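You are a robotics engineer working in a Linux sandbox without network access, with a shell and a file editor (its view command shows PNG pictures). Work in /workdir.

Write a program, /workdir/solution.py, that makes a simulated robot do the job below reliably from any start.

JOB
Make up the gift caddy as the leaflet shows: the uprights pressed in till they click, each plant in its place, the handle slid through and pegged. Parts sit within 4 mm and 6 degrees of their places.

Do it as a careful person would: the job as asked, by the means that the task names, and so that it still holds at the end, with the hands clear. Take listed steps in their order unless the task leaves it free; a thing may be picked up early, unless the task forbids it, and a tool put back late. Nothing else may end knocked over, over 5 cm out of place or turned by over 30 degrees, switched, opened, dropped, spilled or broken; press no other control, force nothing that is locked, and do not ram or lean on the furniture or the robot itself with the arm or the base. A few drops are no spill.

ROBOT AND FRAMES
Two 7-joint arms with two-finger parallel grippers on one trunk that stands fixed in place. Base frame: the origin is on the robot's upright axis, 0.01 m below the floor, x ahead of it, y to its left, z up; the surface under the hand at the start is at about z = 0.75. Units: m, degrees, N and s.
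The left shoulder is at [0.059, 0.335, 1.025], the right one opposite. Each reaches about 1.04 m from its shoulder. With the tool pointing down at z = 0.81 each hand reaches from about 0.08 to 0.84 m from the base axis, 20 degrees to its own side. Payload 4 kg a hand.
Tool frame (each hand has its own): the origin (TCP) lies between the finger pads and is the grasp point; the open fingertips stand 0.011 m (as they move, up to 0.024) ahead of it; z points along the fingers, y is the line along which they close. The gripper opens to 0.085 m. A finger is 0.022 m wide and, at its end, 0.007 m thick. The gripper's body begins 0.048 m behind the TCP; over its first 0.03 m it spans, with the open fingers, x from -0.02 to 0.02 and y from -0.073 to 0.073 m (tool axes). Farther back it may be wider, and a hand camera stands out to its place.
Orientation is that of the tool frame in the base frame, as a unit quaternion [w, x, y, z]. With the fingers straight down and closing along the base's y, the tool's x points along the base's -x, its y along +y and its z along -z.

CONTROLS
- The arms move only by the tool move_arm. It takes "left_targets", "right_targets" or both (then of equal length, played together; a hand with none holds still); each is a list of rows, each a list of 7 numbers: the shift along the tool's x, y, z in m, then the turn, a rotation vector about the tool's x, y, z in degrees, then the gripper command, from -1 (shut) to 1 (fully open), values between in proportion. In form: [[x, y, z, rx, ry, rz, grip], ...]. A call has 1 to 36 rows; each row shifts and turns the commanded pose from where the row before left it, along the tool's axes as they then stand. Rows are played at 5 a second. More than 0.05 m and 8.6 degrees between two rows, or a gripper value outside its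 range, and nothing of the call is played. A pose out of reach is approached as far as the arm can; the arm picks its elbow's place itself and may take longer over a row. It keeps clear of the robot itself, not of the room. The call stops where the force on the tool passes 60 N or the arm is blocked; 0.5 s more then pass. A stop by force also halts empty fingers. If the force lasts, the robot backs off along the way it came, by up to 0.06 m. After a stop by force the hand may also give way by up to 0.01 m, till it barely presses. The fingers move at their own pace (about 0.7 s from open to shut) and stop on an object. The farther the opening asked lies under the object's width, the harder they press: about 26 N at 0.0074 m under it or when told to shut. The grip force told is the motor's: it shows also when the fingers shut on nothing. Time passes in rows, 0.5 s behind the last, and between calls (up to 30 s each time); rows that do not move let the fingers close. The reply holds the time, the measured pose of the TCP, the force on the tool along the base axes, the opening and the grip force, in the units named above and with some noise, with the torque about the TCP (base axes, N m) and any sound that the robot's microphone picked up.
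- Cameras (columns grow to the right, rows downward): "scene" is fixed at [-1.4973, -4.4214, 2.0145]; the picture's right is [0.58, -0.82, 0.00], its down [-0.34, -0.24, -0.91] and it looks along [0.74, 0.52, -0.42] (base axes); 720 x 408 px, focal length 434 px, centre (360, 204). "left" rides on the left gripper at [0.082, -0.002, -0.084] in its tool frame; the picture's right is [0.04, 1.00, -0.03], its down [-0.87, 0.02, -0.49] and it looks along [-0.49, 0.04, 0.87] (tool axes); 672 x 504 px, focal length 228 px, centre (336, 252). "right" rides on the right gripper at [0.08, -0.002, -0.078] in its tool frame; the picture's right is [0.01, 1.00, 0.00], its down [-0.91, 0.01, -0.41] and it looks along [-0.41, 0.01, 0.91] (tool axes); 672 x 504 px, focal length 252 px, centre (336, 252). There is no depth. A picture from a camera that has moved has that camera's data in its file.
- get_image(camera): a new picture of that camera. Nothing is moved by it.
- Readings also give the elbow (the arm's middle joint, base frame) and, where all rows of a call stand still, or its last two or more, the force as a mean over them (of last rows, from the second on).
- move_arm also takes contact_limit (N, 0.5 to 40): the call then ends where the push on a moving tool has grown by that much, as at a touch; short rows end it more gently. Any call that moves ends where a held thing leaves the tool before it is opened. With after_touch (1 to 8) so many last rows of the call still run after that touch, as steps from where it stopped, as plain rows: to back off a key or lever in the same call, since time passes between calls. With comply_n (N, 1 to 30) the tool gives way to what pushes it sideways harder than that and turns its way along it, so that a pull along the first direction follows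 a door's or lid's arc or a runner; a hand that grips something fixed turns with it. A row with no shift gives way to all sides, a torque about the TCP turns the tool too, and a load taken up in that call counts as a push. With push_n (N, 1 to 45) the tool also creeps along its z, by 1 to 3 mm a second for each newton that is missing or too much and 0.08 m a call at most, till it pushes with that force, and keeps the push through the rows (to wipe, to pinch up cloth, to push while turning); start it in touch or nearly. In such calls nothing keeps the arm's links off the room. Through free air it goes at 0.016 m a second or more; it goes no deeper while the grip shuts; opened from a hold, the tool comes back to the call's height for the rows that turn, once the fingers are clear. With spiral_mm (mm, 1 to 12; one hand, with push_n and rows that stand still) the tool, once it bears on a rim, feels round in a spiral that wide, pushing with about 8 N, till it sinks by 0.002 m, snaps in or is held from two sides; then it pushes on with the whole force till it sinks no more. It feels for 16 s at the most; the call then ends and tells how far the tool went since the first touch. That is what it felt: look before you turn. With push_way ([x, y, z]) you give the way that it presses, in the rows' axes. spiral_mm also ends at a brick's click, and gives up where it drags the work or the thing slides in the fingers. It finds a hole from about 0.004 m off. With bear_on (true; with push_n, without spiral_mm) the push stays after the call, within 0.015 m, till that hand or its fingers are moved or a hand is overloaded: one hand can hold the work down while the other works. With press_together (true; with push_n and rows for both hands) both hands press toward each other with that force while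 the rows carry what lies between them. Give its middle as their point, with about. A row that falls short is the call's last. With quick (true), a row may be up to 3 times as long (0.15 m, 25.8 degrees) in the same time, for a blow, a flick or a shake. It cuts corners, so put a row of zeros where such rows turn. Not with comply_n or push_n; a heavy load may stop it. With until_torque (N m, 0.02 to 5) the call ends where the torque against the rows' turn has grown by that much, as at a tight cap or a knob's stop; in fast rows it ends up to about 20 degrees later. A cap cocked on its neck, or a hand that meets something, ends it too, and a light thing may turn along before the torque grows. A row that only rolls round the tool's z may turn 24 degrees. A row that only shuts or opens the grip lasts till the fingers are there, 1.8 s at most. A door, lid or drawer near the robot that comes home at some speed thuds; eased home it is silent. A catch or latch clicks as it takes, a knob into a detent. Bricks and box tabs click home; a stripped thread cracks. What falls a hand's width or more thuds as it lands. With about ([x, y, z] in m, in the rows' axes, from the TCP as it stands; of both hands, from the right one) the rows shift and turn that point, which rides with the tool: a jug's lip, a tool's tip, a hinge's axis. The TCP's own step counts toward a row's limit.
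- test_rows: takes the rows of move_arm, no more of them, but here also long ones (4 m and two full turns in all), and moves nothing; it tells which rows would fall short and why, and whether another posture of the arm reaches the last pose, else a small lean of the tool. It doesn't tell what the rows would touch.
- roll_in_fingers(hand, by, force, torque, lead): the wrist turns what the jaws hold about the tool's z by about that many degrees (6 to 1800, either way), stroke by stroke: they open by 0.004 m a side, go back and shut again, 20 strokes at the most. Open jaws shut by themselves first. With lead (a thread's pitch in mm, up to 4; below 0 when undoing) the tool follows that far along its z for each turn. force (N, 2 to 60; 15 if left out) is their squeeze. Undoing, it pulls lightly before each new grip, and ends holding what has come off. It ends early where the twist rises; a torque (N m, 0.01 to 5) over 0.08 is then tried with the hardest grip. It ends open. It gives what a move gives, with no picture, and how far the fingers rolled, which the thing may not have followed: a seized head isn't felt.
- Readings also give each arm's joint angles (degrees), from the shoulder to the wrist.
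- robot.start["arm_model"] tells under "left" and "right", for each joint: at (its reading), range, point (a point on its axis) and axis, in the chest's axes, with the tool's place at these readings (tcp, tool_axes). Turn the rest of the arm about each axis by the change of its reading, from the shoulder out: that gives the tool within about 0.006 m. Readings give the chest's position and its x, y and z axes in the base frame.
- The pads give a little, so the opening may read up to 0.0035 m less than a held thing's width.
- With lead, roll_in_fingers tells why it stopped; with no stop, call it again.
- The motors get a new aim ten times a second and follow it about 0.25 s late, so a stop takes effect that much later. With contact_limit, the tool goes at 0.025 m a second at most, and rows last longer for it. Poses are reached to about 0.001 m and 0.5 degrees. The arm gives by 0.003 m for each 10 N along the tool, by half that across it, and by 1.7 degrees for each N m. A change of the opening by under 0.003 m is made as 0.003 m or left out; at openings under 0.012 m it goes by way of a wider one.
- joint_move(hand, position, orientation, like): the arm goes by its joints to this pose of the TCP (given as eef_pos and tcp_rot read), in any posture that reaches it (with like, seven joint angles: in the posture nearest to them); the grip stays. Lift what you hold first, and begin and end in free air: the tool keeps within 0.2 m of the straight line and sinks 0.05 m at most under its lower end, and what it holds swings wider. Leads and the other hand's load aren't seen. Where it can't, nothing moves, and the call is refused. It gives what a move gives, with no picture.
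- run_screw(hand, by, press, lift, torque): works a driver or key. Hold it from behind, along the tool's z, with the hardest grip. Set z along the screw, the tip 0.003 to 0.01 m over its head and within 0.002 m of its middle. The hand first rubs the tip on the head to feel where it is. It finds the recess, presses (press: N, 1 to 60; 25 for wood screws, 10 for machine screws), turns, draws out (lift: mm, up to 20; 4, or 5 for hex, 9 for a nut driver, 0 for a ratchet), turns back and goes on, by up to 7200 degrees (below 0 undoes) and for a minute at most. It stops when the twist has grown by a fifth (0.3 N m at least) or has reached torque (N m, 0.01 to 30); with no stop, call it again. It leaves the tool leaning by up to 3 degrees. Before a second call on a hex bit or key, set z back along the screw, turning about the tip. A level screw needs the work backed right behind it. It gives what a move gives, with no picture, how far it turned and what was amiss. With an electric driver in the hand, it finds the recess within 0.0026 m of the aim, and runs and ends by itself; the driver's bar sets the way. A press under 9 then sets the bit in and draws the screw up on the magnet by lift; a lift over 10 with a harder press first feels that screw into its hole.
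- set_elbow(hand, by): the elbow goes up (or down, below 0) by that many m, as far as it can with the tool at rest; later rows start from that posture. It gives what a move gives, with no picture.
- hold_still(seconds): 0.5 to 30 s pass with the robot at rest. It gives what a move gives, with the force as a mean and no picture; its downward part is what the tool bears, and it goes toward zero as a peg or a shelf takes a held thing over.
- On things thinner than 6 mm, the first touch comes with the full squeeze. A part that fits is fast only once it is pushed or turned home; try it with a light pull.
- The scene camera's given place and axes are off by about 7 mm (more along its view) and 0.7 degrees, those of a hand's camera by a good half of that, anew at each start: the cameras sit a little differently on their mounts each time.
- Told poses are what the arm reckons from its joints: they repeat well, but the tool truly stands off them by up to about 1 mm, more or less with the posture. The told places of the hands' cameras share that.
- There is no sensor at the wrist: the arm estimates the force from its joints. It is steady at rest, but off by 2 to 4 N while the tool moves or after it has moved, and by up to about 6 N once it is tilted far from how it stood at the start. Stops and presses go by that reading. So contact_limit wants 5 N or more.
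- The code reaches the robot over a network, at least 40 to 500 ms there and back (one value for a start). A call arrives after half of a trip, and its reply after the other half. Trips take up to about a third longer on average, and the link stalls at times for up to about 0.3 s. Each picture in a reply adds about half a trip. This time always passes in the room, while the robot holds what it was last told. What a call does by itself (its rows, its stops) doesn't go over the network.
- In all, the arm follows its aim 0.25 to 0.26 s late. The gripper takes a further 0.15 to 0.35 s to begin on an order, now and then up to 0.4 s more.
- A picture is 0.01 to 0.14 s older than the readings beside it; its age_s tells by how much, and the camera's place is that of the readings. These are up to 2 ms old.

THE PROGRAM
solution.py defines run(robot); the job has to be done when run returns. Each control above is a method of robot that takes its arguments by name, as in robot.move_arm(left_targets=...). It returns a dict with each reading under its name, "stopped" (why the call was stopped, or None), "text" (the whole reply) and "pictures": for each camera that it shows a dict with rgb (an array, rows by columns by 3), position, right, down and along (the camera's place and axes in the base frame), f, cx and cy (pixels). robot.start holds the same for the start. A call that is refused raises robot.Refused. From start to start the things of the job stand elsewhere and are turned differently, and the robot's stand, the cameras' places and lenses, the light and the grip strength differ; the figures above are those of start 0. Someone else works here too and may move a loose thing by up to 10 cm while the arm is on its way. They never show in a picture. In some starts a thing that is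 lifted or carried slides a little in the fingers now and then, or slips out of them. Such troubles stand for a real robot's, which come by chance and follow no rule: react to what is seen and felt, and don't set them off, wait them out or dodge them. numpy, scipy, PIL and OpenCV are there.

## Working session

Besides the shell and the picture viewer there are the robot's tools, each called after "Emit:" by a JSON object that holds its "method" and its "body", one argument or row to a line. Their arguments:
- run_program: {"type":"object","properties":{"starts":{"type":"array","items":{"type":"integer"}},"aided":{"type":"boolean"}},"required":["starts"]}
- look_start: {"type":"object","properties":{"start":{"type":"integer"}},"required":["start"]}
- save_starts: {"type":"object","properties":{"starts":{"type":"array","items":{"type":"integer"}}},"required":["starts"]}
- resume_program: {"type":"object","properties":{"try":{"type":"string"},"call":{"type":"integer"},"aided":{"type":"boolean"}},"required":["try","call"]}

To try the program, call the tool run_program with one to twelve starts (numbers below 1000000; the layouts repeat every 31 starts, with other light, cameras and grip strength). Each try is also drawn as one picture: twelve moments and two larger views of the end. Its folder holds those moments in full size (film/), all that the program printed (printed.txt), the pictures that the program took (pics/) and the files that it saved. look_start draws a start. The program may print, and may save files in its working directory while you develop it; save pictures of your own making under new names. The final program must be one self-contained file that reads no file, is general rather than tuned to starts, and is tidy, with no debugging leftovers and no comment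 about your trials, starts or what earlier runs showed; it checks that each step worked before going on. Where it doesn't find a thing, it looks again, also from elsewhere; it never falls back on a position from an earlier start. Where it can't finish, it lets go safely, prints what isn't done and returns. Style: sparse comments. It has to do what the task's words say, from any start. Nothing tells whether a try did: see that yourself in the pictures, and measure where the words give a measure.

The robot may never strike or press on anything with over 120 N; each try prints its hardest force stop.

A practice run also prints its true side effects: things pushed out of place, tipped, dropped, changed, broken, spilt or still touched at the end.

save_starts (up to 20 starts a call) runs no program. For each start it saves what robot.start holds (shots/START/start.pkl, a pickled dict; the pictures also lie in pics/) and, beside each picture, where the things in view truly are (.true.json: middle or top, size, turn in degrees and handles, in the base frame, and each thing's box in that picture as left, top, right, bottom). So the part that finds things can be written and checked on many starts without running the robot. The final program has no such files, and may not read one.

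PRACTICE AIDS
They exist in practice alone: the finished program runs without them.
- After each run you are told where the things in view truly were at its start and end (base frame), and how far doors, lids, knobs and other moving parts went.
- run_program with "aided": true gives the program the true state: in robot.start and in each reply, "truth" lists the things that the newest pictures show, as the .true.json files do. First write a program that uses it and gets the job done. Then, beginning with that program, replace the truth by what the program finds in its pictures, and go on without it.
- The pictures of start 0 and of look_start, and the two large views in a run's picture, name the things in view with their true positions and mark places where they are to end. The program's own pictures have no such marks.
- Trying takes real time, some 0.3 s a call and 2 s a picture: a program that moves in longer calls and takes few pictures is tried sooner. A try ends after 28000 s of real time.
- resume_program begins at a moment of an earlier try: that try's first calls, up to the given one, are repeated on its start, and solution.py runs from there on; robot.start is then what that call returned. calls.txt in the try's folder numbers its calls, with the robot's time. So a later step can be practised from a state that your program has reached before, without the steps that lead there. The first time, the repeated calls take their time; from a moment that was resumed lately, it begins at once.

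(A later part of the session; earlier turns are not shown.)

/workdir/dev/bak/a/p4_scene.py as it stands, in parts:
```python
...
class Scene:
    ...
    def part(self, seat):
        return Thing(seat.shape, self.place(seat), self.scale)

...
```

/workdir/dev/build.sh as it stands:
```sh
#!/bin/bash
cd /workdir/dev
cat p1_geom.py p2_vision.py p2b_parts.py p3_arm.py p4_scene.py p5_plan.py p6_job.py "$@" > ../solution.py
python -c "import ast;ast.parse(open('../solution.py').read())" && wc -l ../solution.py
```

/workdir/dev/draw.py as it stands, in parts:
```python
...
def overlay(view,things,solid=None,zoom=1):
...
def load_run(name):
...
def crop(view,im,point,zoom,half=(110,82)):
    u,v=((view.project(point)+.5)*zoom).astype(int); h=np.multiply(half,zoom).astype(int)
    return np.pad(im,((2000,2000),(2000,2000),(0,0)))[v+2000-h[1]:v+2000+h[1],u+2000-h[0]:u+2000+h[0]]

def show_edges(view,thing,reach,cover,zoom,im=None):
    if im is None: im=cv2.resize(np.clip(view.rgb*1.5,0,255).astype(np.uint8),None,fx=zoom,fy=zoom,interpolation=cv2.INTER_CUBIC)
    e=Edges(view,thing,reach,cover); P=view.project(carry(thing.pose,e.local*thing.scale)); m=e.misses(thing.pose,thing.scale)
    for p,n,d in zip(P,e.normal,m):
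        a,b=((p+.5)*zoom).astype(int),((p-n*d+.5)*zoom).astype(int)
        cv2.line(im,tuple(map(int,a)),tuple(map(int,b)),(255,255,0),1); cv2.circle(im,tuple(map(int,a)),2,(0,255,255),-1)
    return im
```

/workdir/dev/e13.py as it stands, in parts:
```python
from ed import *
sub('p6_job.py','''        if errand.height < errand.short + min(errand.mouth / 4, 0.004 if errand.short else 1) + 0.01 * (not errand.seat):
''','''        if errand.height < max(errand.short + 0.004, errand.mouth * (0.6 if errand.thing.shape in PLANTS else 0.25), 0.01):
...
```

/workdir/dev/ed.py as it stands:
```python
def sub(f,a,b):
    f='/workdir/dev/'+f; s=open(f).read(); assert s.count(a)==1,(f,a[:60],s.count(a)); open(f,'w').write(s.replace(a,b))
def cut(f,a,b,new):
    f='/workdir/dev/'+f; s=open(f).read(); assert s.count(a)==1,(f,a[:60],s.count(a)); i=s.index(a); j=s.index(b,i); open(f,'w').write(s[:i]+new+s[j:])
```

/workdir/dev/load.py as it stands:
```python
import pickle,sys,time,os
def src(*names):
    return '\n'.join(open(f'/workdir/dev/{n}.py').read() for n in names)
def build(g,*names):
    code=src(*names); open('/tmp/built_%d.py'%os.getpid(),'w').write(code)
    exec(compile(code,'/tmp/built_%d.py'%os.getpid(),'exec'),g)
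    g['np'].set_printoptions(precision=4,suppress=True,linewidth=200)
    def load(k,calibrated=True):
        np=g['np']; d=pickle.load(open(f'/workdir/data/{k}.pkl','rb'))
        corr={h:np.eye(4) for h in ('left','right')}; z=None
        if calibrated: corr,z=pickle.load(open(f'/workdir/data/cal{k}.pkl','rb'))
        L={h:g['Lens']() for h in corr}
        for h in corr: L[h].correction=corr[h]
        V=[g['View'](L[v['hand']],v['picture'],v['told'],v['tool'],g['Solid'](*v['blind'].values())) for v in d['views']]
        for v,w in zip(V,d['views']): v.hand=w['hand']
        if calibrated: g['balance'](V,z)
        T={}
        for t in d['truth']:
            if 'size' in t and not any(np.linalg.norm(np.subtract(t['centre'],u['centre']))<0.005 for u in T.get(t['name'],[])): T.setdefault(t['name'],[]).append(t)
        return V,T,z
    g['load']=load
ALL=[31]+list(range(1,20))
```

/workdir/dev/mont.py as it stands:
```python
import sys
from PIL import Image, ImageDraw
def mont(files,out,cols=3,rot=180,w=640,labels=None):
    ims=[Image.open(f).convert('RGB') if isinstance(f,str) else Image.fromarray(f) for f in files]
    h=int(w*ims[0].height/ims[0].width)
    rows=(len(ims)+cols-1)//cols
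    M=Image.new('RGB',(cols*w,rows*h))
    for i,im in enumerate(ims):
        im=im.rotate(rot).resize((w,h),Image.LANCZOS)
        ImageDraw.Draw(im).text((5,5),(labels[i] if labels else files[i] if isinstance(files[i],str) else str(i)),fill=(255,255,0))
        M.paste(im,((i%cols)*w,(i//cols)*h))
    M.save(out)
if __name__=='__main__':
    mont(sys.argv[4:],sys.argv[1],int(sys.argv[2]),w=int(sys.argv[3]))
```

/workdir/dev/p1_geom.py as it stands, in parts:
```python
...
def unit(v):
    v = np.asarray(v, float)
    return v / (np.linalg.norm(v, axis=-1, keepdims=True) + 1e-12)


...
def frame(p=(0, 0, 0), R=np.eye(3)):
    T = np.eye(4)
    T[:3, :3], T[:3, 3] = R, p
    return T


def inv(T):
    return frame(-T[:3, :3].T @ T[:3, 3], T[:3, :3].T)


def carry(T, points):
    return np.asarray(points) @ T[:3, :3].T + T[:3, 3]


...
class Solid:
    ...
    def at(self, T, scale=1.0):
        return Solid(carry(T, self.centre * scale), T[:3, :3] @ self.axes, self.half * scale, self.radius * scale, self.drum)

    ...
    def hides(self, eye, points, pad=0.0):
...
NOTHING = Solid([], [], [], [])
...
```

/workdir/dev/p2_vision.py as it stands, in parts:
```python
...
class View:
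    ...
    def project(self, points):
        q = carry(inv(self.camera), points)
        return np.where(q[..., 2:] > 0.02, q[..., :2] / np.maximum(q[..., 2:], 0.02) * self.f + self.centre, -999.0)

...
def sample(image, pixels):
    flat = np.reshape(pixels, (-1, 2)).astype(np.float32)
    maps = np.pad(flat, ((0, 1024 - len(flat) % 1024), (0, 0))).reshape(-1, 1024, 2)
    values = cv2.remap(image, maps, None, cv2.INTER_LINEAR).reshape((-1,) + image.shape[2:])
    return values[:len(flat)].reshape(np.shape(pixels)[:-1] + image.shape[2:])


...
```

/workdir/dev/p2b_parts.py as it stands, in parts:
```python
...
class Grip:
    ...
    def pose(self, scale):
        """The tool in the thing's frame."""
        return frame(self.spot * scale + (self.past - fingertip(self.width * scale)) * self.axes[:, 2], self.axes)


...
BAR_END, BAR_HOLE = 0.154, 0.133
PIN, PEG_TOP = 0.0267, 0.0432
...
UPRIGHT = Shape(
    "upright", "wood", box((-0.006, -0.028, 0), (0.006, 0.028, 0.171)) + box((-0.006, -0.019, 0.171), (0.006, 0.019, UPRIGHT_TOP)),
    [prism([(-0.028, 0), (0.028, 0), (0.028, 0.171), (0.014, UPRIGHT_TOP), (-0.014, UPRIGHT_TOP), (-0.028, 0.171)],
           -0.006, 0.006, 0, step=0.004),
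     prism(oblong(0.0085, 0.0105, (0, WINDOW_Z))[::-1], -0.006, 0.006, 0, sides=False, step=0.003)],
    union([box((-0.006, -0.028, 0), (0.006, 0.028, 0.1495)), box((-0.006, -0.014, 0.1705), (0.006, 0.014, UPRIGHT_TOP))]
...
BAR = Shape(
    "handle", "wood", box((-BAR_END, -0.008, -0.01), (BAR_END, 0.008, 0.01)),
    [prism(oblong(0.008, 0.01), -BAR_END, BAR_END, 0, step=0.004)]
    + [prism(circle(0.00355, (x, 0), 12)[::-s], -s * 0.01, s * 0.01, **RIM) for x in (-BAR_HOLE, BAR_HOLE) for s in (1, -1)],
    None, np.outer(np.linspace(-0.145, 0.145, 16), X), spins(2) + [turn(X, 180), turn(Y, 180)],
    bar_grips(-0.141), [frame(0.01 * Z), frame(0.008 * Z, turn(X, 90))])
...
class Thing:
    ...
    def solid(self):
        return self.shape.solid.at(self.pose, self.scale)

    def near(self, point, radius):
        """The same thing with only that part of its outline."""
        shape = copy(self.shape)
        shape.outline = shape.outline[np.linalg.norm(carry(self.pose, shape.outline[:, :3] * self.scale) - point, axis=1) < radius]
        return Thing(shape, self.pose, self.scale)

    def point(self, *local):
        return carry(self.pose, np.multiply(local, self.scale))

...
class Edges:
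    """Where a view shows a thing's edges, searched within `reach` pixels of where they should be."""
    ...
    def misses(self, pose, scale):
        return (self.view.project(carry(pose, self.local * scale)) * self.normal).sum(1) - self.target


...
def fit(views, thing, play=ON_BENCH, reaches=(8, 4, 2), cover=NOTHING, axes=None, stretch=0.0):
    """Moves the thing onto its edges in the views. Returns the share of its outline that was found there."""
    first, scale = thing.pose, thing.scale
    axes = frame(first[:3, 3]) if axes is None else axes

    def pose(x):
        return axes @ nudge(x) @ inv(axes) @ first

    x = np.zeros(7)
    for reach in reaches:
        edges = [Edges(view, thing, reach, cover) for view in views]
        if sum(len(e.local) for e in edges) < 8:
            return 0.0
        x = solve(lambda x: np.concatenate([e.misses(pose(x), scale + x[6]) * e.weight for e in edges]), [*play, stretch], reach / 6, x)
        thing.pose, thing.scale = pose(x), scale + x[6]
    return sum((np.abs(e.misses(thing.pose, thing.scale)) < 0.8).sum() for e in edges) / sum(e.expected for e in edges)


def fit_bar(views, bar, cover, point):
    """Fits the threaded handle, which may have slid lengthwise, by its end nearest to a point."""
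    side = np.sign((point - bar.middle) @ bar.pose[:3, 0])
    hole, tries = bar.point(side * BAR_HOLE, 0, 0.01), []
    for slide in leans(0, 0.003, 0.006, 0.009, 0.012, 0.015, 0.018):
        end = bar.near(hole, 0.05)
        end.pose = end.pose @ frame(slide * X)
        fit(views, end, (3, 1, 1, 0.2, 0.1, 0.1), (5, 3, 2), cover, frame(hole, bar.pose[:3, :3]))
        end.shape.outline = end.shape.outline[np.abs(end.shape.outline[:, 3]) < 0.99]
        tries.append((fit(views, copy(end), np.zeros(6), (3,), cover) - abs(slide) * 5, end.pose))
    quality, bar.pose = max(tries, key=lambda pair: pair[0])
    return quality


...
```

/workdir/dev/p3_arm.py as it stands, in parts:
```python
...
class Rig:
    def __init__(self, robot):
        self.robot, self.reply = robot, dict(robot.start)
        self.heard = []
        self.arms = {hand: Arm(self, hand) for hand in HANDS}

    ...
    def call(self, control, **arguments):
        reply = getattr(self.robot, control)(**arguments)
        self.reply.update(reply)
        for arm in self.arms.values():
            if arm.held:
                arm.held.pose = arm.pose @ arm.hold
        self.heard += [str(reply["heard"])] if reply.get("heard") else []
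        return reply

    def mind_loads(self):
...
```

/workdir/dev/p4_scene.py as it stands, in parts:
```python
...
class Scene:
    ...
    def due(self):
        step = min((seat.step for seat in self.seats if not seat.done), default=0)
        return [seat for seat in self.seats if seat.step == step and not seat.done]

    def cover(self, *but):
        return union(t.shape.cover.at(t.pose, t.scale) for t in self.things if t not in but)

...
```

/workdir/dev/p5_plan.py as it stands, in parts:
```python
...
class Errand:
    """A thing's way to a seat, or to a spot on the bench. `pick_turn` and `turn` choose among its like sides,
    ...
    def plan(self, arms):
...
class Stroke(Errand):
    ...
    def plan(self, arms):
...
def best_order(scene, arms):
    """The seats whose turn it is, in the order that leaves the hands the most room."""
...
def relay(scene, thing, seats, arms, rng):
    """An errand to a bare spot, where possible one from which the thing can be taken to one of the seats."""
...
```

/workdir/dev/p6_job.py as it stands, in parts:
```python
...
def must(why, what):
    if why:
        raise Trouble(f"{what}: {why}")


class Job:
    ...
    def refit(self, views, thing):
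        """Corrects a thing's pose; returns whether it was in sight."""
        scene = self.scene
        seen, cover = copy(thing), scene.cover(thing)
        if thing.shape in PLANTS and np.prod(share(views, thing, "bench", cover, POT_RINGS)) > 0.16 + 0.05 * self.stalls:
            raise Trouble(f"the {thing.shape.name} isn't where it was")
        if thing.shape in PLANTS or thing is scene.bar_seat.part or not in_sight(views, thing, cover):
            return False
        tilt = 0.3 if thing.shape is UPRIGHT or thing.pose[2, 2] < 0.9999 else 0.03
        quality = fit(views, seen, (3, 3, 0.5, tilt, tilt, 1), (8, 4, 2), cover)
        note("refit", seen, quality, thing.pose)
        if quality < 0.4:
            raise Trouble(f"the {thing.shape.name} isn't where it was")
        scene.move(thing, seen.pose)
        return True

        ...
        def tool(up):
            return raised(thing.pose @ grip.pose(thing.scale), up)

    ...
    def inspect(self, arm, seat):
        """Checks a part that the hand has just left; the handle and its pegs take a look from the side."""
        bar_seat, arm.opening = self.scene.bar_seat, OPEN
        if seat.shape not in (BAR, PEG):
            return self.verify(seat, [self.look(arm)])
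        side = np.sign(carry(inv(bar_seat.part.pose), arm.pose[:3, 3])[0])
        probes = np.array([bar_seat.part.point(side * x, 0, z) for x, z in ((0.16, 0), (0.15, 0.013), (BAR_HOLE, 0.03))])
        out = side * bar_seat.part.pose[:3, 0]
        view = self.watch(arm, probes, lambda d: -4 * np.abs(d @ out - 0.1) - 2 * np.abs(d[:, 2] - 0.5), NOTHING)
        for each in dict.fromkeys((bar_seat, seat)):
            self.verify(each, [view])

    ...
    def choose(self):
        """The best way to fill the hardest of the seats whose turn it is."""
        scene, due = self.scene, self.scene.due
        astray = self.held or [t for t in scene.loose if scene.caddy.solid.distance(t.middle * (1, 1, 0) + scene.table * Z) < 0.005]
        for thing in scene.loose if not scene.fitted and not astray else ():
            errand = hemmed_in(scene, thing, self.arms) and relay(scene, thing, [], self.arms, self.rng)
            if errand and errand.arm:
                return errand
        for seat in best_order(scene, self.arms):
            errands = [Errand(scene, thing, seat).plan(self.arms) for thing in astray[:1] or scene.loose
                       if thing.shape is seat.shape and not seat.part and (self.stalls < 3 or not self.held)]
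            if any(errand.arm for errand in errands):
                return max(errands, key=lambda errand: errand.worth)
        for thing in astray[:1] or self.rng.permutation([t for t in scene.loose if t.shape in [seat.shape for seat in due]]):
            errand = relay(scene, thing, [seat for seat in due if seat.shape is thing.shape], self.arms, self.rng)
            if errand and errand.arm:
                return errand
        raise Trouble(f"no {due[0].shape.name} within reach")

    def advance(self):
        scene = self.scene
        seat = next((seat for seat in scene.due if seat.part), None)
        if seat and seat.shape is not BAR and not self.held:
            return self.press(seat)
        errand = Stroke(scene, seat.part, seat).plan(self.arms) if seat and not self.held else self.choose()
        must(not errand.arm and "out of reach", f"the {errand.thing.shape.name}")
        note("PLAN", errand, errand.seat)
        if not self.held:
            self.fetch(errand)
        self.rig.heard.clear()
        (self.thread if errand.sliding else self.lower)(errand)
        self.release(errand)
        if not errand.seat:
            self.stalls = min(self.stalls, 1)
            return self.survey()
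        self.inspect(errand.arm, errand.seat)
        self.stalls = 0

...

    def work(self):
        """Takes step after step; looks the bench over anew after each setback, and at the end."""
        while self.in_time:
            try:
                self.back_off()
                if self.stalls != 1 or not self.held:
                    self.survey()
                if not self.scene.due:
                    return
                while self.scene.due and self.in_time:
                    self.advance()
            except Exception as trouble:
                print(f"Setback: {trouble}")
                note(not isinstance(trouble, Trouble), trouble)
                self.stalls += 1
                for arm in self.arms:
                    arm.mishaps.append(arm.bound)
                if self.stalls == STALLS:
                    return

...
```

```bash
cd /workdir/dev; awk '$1>=638' ../runs/029_start32/log.txt | cut -c1-150 | grep -v "heather\|cyclamen\|upright" | head -24; cat > t_b.py <<'EOF'
from load import *
from mont import mont
build(globals(),'p1_geom','p2_vision','p2b_parts','p3_arm','p4_scene','draw')
R=load_run('029_start32'); v=R[638]; S=v.scene; ims=[]
bar=S.bar_seat.part; c=S.seats[-1].part.point(0,0,PIN)
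ims.append(crop(v,overlay(v,S.things,zoom=4),c,4,(80,60)))
seen=copy(bar); print(fit_bar([v],seen,S.cover(bar),v.tool[:3,3]),(seen.pose-bar.pose)[:3,3])
ims.append(crop(v,show_edges(v,seen,3,S.cover(bar),4),c,4,(80,60)))
mont(ims,'/tmp/m.png',2,w=600,labels=['a','b'],rot=0)
EOF
python t_b.py
```

```text
638 1122 watch right [-8.1 -9.5 139.6]
638 1122 refit caddy q0.73 d [-0.5 -0.1 0.2] [-0.0 -0.0 0.0] err [-1.9 0.1 0.1] tilt 0
638 1122 check handle q0.73 d [-0.1 -8.6 -0.2] [0.1 0.0 -0.1] err [-2.2 -7.9 -1.0] tilt 0
638 1122 off [8.7 1.0 -1.1]
638 1122 refit caddy q0.71 d [-0.1 -0.1 0.1] [0.0 -0.0 0.1] err [-2.0 0.0 0.2] tilt 0
638 1122 check peg q0.33 d [-0.1 0.0 0.9] [-0.0 -0.0 -0.0] err [-1.1 -8.0 -2.0] tilt 0
638 1122 TROUBLE the peg isn't in its seat
679 1201 off [-0.5 0.3 1.3]
679 1201 off [0.1 -0.1 1.5]
679 1201 check handle q0.78 d [-0.2 8.3 1.1] [-0.8 -0.4 -0.0] err [-1.5 1.0 0.4] tilt 0
679 1201 off [0.4 0.4 0.0]
679 1201 check peg q0.76 d [-0.0 -1.0 0.3] [0.8 -0.4 -0.0] err [-1.1 1.1 -0.4] tilt 0
679 1201 off [-2.6 -0.2 -0.3]
679 1201 check peg q0.89 d [-0.3 -1.3 -1.0] [0.5 0.2 -0.0] err [-0.8 0.6 -0.8] tilt 0
679 1201 off [2.5 -0.0 -0.7]
680 1222 END cpu 132.5 11111111111
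0.2675 [-0.0006 -0.0084 -0.0002]
```

View /tmp/m.png

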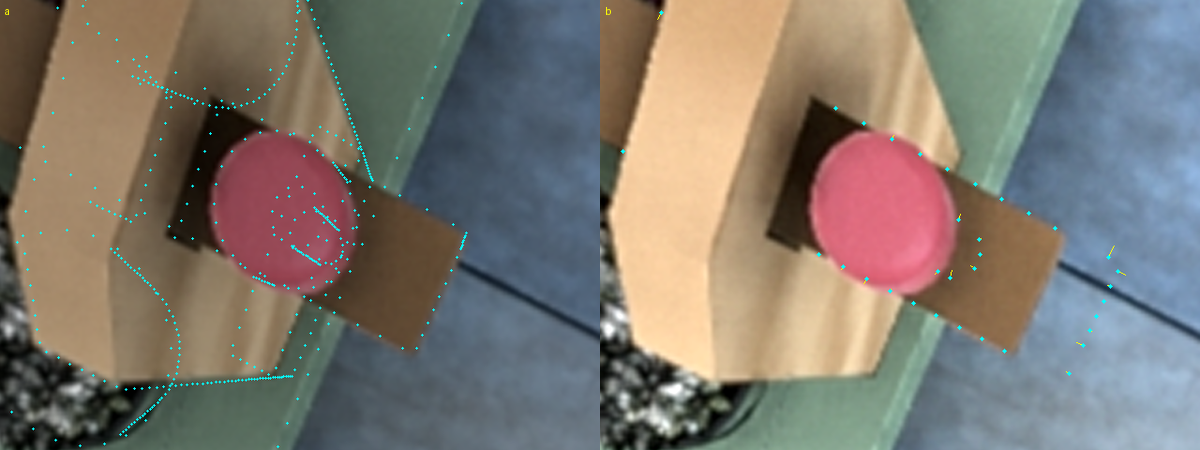

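```bash
cd /workdir/dev; python - <<'EOF'
from ed import *
sub('p2b_parts.py','''    return sum((np.abs(e.misses(thing.pose, thing.scale)) < 0.8).sum() for e in edges) / sum(e.expected for e in edges)
''','''    return agreement(edges, thing)


def agreement(edges, thing):
    return sum((np.abs(e.misses(thing.pose, thing.scale)) < 0.8).sum() for e in edges) / max(sum(e.expected for e in edges), 8)
''')
sub('p2b_parts.py','''        tries.append((fit(views, copy(end), np.zeros(6), (3,), cover) - abs(slide) * 5, end.pose))''',
'''        tries.append((agreement([Edges(view, end, 3, cover) for view in views], end) - abs(slide) * 5, end.pose))''')
sub('p6_job.py','''lambda d: -4 * np.abs(d @ out - 0.1) - 2 * np.abs(d[:, 2] - 0.5), NOTHING)''','''lambda d: -4 * np.abs(d @ out - 0.1) - 4 * np.abs(d[:, 2] - 0.55), NOTHING)''')
sub('p3_arm.py','''        self.heard = []
        self.arms''','''        self.heard, self.popped = [], False
        self.arms''')
sub('p3_arm.py','''        self.heard += [str(reply["heard"])] if reply.get("heard") else []
''','''        self.heard += [str(reply["heard"])] if reply.get("heard") else []
        self.popped |= "pop" in str(reply.get("heard"))
''')
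sub('p6_job.py','''        scene = self.scene
        seat = next((seat for seat in scene.due if seat.part), None)
''','''        scene = self.scene
        seat = next((seat for seat in scene.due if seat.part), None)
''')
sub('p6_job.py','''                if not self.scene.due:
                    return
                while self.scene.due and self.in_time:''','''                if self.finished():
                    return
                while not self.finished() and self.in_time:''')
sub('p6_job.py','''    def work(self):''','''    def finished(self):
        if self.rig.popped and not self.held:  # an upright may have come out of its catch
            self.rig.popped = False
            for seat in self.scene.seats:
                seat.done &= seat.shape is not UPRIGHT
        return not self.scene.due

    def work(self):''')
cut('p6_job.py','''        for seat in best_order(scene, self.arms):''','''    def advance''','''        best = None
        for seat in best_order(scene, self.arms):
            errands = [Errand(scene, thing, seat).plan(self.arms) for thing in astray[:1] or scene.loose
                       if thing.shape is seat.shape and not seat.part and (self.stalls < 3 or not self.held)]
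            best = max((errand for errand in errands + [best] if errand and errand.arm), key=lambda errand: errand.worth, default=None)
            if best and (best.plain or best.worth > 3.5 or self.held):
                return best
        for thing in astray[:1] or self.rng.permutation([t for t in scene.loose if t.shape in [seat.shape for seat in due]]):
            if not best or thing is best.thing:
                errand = relay(scene, thing, [seat for seat in due if seat.shape is thing.shape], self.arms, self.rng)
                if errand and errand.arm and (not best or errand.spot[2, 2] > 0.99):
                    return errand
        must(not best and "out of reach", f"the {due[0].shape.name}")
        return best

''')
EOF
python t_b.py; sed -n '/    def choose/,/    def advance/p' p6_job.py
```

```text
0.33 [0.0002 0.0082 0.0001]
    def choose(self):
        """The best way to fill the hardest of the seats whose turn it is."""
        scene, due = self.scene, self.scene.due
        astray = self.held or [t for t in scene.loose if scene.caddy.solid.distance(t.middle * (1, 1, 0) + scene.table * Z) < 0.005]
        for thing in scene.loose if not scene.fitted and not astray else ():
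            errand = hemmed_in(scene, thing, self.arms) and relay(scene, thing, [], self.arms, self.rng)
            if errand and errand.arm:
                return errand
        best = None
        for seat in best_order(scene, self.arms):
            errands = [Errand(scene, thing, seat).plan(self.arms) for thing in astray[:1] or scene.loose
                       if thing.shape is seat.shape and not seat.part and (self.stalls < 3 or not self.held)]
            best = max((errand for errand in errands + [best] if errand and errand.arm), key=lambda errand: errand.worth, default=None)
            if best and (best.plain or best.worth > 3.5 or self.held):
                return best
        for thing in astray[:1] or self.rng.permutation([t for t in scene.loose if t.shape in [seat.shape for seat in due]]):
            if not best or thing is best.thing:
                errand = relay(scene, thing, [seat for seat in due if seat.shape is thing.shape], self.arms, self.rng)
                if errand and errand.arm and (not best or errand.spot[2, 2] > 0.99):
                    return errand
        must(not best and "out of reach", f"the {due[0].shape.name}")
        return best

    def advance(self):
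```

```bash
cd /workdir/dev; cat > t_b.py <<'EOF'
from load import *
build(globals(),'p1_geom','p2_vision','p2b_parts','p3_arm','p4_scene','draw')
R=load_run('029_start32'); v=R[638]; S=v.scene; ims=[]
bar=S.bar_seat.part
_a=agreement
def agreement(edges,t):
    q=_a(edges,t); print(round((inv(bar.pose)@t.pose)[0,3]*1000,1),round(q,2),edges[0].expected,(edges[0].misses(t.pose,t.scale).round(1) if edges[0].expected<20 else '')); return q
seen=copy(bar); print(fit_bar([v],seen,S.cover(bar),v.tool[:3,3]),(seen.pose-bar.pose)[:3,3])
print([ (s.shape.name,(carry(inv(bar.pose),s.part.pose[:3,3])*1000).round(1)) for s in S.seats[-2:]], S.scale*133)
EOF
python t_b.py
```

```text
-17.8 0.87 23 
-17.8 0.0 0 []
-14.5 0.78 27 
-14.5 0.25 4 [0.  3.2 0. ]
-12.0 0.84 25 
-12.0 0.12 4 [-1.6 -0.2]
-8.2 0.88 25 
-8.2 0.38 4 [ 0.8 -0.5 -0.5  0.8]
-5.8 0.78 23 
-5.8 0.0 0 []
-2.8 0.87 23 
-2.8 0.0 0 []
0.2 0.87 23 
0.2 0.0 0 []
3.4 0.72 29 
3.4 0.25 8 [ 0.5  0.1 -1.4 -2.2]
4.7 0.66 32 
4.7 0.33 9 [ 0.7  1.   2.9  1.2  0.5 -1.  -0. ]
8.4 0.62 40 
8.4 0.31 16 [-2.3  0.9  0.   0.1 -0.6  1.8  1.  -1.3 -2.1  0.9  1.5  0.7  0.4]
11.2 0.52 44 
11.2 0.2 20 
14.5 0.53 45 
14.5 0.25 20 
18.0 0.39 46 
18.0 0.15 20 
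0.33 [0.0002 0.0082 0.0001]
[('peg', array([-134.9,   -0.2,  -17. ])), ('peg', array([132.5,   0.2, -16.3]))] 130.74633998864337
```

```bash
cd /workdir/dev; sed -n '/    def hides/,/^def /p' p1_geom.py; cat > t_b.py <<'EOF'
from load import *
build(globals(),'p1_geom','p2_vision','p2b_parts','p3_arm','p4_scene','draw')
R=load_run('029_start32'); v=R[638]; S=v.scene
bar=S.bar_seat.part; o=BAR.outline; o=o[(o[:,0]>0.1539)]
P=carry(bar.pose,o[:,:3]*bar.scale); m,n=(o[:,k:k+3]@bar.pose[:3,:3].T for k in (6,9)); s=unit(v.eye-P); Q=P+0.0005*unit(m+n)
print(carry(inv(bar.pose),v.eye))
print(np.c_[o[:,:3],(m*s).sum(1),(n*s).sum(1),S.cover(bar).hides(v.eye,Q),bar.solid.hides(v.eye,Q),v.blind.hides(v.eye,P,0.0012)][::4])
EOF
python t_b.py
```

```text
    def hides(self, eye, points, pad=0.0):
        rays = np.reshape(points, (-1, 3)) - eye
        hidden = np.zeros(len(rays), bool)
        for c, R, h, r, drum in self.each() if len(rays) else ():
            o, d = (eye - c) @ R, rays @ R + 1e-12
            a, b = (-h - r - pad - o) / d, (h + r + pad - o) / d
            enter, leave = np.minimum(a, b).max(1), np.maximum(a, b).min(1)
            hit = (enter < leave) & (enter > 0) & (enter < 1)
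            if drum or not h[:2].any():
                t = np.clip(-(d[:, :2] @ o[:2]) / (d[:, :2] ** 2).sum(1), enter, np.minimum(leave, 1))
                hit &= np.linalg.norm(o[:2] + t[:, None] * d[:, :2], axis=1) < h[0] + r + pad
            hidden |= hit
        return hidden.reshape(np.shape(points)[:-1])

    def balls(self, step=0.012):
        """Points along the edges, each with its part's radius."""
        points, radii = [], []
        for c, R, h, r, drum in self.each():
            ticks = [np.linspace(-e, e, int(np.ceil(2 * e / max(step, 0.6 * r))) + 1) for e in h]
            grid = np.array(list(itertools.product(*ticks)))
            grid = grid[(np.abs(grid) >= h - 1e-9).sum(1) >= 2]
            if drum:
                grid[:, :2] = unit(grid[:, :2]) * h[0]
            points.append(grid @ R.T + c)
            radii.append(np.full(len(grid), r))
        return np.concatenate(points), np.concatenate(radii)


NOTHING = Solid([], [], [], [])


def box(low, high, radius=0.0):
[ 0.153  -0.0108  0.1534]
[[ 0.154  -0.008   0.0088  0.0203  0.0127  0.      0.      0.    ]
 [ 0.154  -0.008  -0.0012  0.019   0.0119  0.      0.      0.    ]
 [ 0.154  -0.007  -0.01   -0.9984  0.0113  0.      0.      0.    ]
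 [ 0.154   0.001  -0.01   -0.9961  0.0113  0.      0.      0.    ]
 [ 0.154   0.008  -0.0088 -0.1141  0.0113  0.      0.      0.    ]
 [ 0.154   0.008   0.0012 -0.1214  0.012   0.      0.      0.    ]
 [ 0.154   0.007   0.01    0.9912  0.0127  0.      0.      0.    ]
 [ 0.154  -0.001   0.01    0.9963  0.0128  0.      0.      0.    ]]
```

```bash
cd /workdir/dev; cat > t_b.py <<'EOF'
from load import *
build(globals(),'p1_geom','p2_vision','p2b_parts','p3_arm','p4_scene','draw')
R=load_run('029_start32'); v=R[638]; S=v.scene
bar=S.bar_seat.part
print(carry(inv(bar.pose),v.tool[:3,3]), BAR.middle, bar.pose.round(2))
e=Edges(v,bar,3,S.cover(bar)); print(e.expected,e.local[e.local[:,0]>0.15])
print(len(BAR.outline),len(bar.near(bar.point(BAR_HOLE,0,0.01),0.05).shape.outline))
o=BAR.outline; o=o[(o[:,0]>0.1539)&(o[:,2]<-0.0099)]; P=carry(bar.pose,o[:,:3]*bar.scale); print(o[:2],v.project(P)[:2],sample(v.clear,v.project(P)))
m,n=(o[:,k:k+3]@bar.pose[:3,:3].T for k in (6,9)); Q=P+0.0005*unit(m+n); print((S.cover(bar)+BAR.cover.at(bar.pose,bar.scale)).hides(v.eye,Q))
EOF
python t_b.py
```

```text
[ 0.1878 -0.069   0.0617] [0. 0. 0.] [[-0.05  1.    0.02  0.61]
 [-1.   -0.05 -0.01 -0.21]
 [-0.01 -0.02  1.    0.89]
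 [ 0.    0.    0.    1.  ]]
57 [[ 0.152 -0.008 -0.01 ]
 [ 0.154 -0.007 -0.01 ]
 [ 0.154 -0.005 -0.01 ]
 [ 0.154 -0.003 -0.01 ]
 [ 0.154 -0.001 -0.01 ]
 [ 0.154  0.001 -0.01 ]
 [ 0.154  0.003 -0.01 ]
 [ 0.154  0.005 -0.01 ]
 [ 0.154  0.007 -0.01 ]
 [ 0.152  0.008  0.01 ]]
424 126
[[ 0.154 -0.007 -0.01   0.     1.     0.     0.     0.    -1.     1.     0.     0.     0.   ]
 [ 0.154 -0.005 -0.01   0.     1.     0.     0.     0.    -1.     1.     0.     0.     0.   ]] [[344.8755 136.0457]
 [346.3833 132.6781]] [1. 1. 1. 1. 1. 1. 1. 1.]
[False False False False False False False False]
```

```bash
cd /workdir/dev; cat > t_b.py <<'EOF'
from load import *
build(globals(),'p1_geom','p2_vision','p2b_parts','p3_arm','p4_scene','draw')
R=load_run('029_start32'); v=R[638]; S=v.scene
bar=S.bar_seat.part; cover=S.cover(bar); hole=bar.point(BAR_HOLE,0,0.01)
end=bar.near(hole,0.05); e=Edges(v,end,3,cover); print(e.expected,e.local[:,0].max())
fit([v], end, (3, 1, 1, 0.2, 0.1, 0.1), (5, 3, 2), cover, frame(hole, bar.pose[:3, :3])); print((inv(bar.pose)@end.pose)[:3,3])
e=Edges(v,end,3,cover); print(e.expected,e.local[:,0].max())
o=BAR.outline; o=o[(o[:,0]>0.1539)&(o[:,2]<-0.0099)]; P=carry(end.pose,o[:,:3]*bar.scale)
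m,n=(o[:,k:k+3]@bar.pose[:3,:3].T for k in (6,9)); Q=P+0.0005*unit(m+n); print([(t.shape.name,t.shape.cover.at(t.pose,t.scale).hides(v.eye,Q).sum()) for t in S.things])
EOF
python t_b.py
```

```text
31 0.154
[ 0.0002 -0.0002 -0.0001]
23 0.152025641025641
[('caddy', np.int64(0)), ('upright', np.int64(0)), ('upright', np.int64(0)), ('white heather', np.int64(0)), ('red cyclamen', np.int64(0)), ('purple heather', np.int64(0)), ('purple heather', np.int64(0)), ('red cyclamen', np.int64(0)), ('white heather', np.int64(0)), ('handle', np.int64(0)), ('peg', np.int64(0)), ('peg', np.int64(0))]
```

```bash
cd /workdir/dev; sed -n '1,/^class Solid/p' p1_geom.py
```

```text
"""Makes up the gift caddy: uprights, plants, handle bar and pegs."""
import itertools
from contextlib import suppress
from copy import copy
from functools import cached_property, lru_cache

import cv2
import numpy as np
from scipy import ndimage
from scipy.sparse.csgraph import dijkstra
from scipy.spatial.transform import Rotation

HANDS = ("left", "right")
SIDE = {"left": 1, "right": -1}
OTHER = {"left": "right", "right": "left"}
X, Y, Z = np.eye(3)
OPEN = 0.085


# ---------------------------------------------------------------- geometry

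def unit(v):
    v = np.asarray(v, float)
    return v / (np.linalg.norm(v, axis=-1, keepdims=True) + 1e-12)


def dist(a, b=0.0):
    return float(np.linalg.norm(np.subtract(a, b)))


def turn(axis, degrees):
    return Rotation.from_rotvec(np.multiply(axis, degrees), degrees=True).as_matrix()


def rotvec(R):
    return Rotation.from_matrix(R).as_rotvec(degrees=True)


def frame(p=(0, 0, 0), R=np.eye(3)):
    T = np.eye(4)
    T[:3, :3], T[:3, 3] = R, p
    return T


def inv(T):
    return frame(-T[:3, :3].T @ T[:3, 3], T[:3, :3].T)


def carry(T, points):
    return np.asarray(points) @ T[:3, :3].T + T[:3, 3]


def shifted(T, by):
    return T + np.einsum("...i,j->...ij", np.pad(by, [(0, 0)] * (np.ndim(by) - 1) + [(0, 1)]), (0, 0, 0, 1))


def heading(v):
    return float(np.degrees(np.arctan2(v[1], v[0])))


def level(degrees):
    return turn(Z, degrees)[:, 0]


def angle(a, b):
    return np.degrees(np.arccos(np.clip(np.sum(unit(a) * unit(b), -1), -1, 1)))


def swing(a, b):
    """The least rotation that takes direction a to b."""
    axis = np.cross(a, b)
    return turn(unit(axis) if dist(axis) > 1e-9 else unit(np.cross(a, (0.3, 0.5, 0.8))), angle(a, b))


def tool_down(yaw, pitch=0.0):
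    return turn(Z, yaw) @ turn(Y, -pitch) @ np.diag([-1.0, 1.0, -1.0])


class Solid:
```

```bash
cd /workdir/dev; python - <<'EOF'
from ed import *
cut('p1_geom.py','def inv(T):','def carry','')
sub('p1_geom.py','import numpy as np\n','import numpy as np\nfrom numpy.linalg import inv\n')
EOF
./build.sh debug.py; timeout 500 python t_seq.py 7 12
```

```text
2172 ../solution.py
7 (0.72 -0.29 -91 s1.03) uR12~ uR12 uR24 wR36 rR24 pR24 pR50 wR24 rR36~ rR0 hR36s/2.1 hR24 pR45/4.8 pR58/4.0 31s
12 (0.56 -0.30 -164 s0.93) uR12 uR24 wR12 rR0 pR12 rR0 pR12 wR24s/4.7 hR36s/2.3 hR0 pR0 pR0 33s
```

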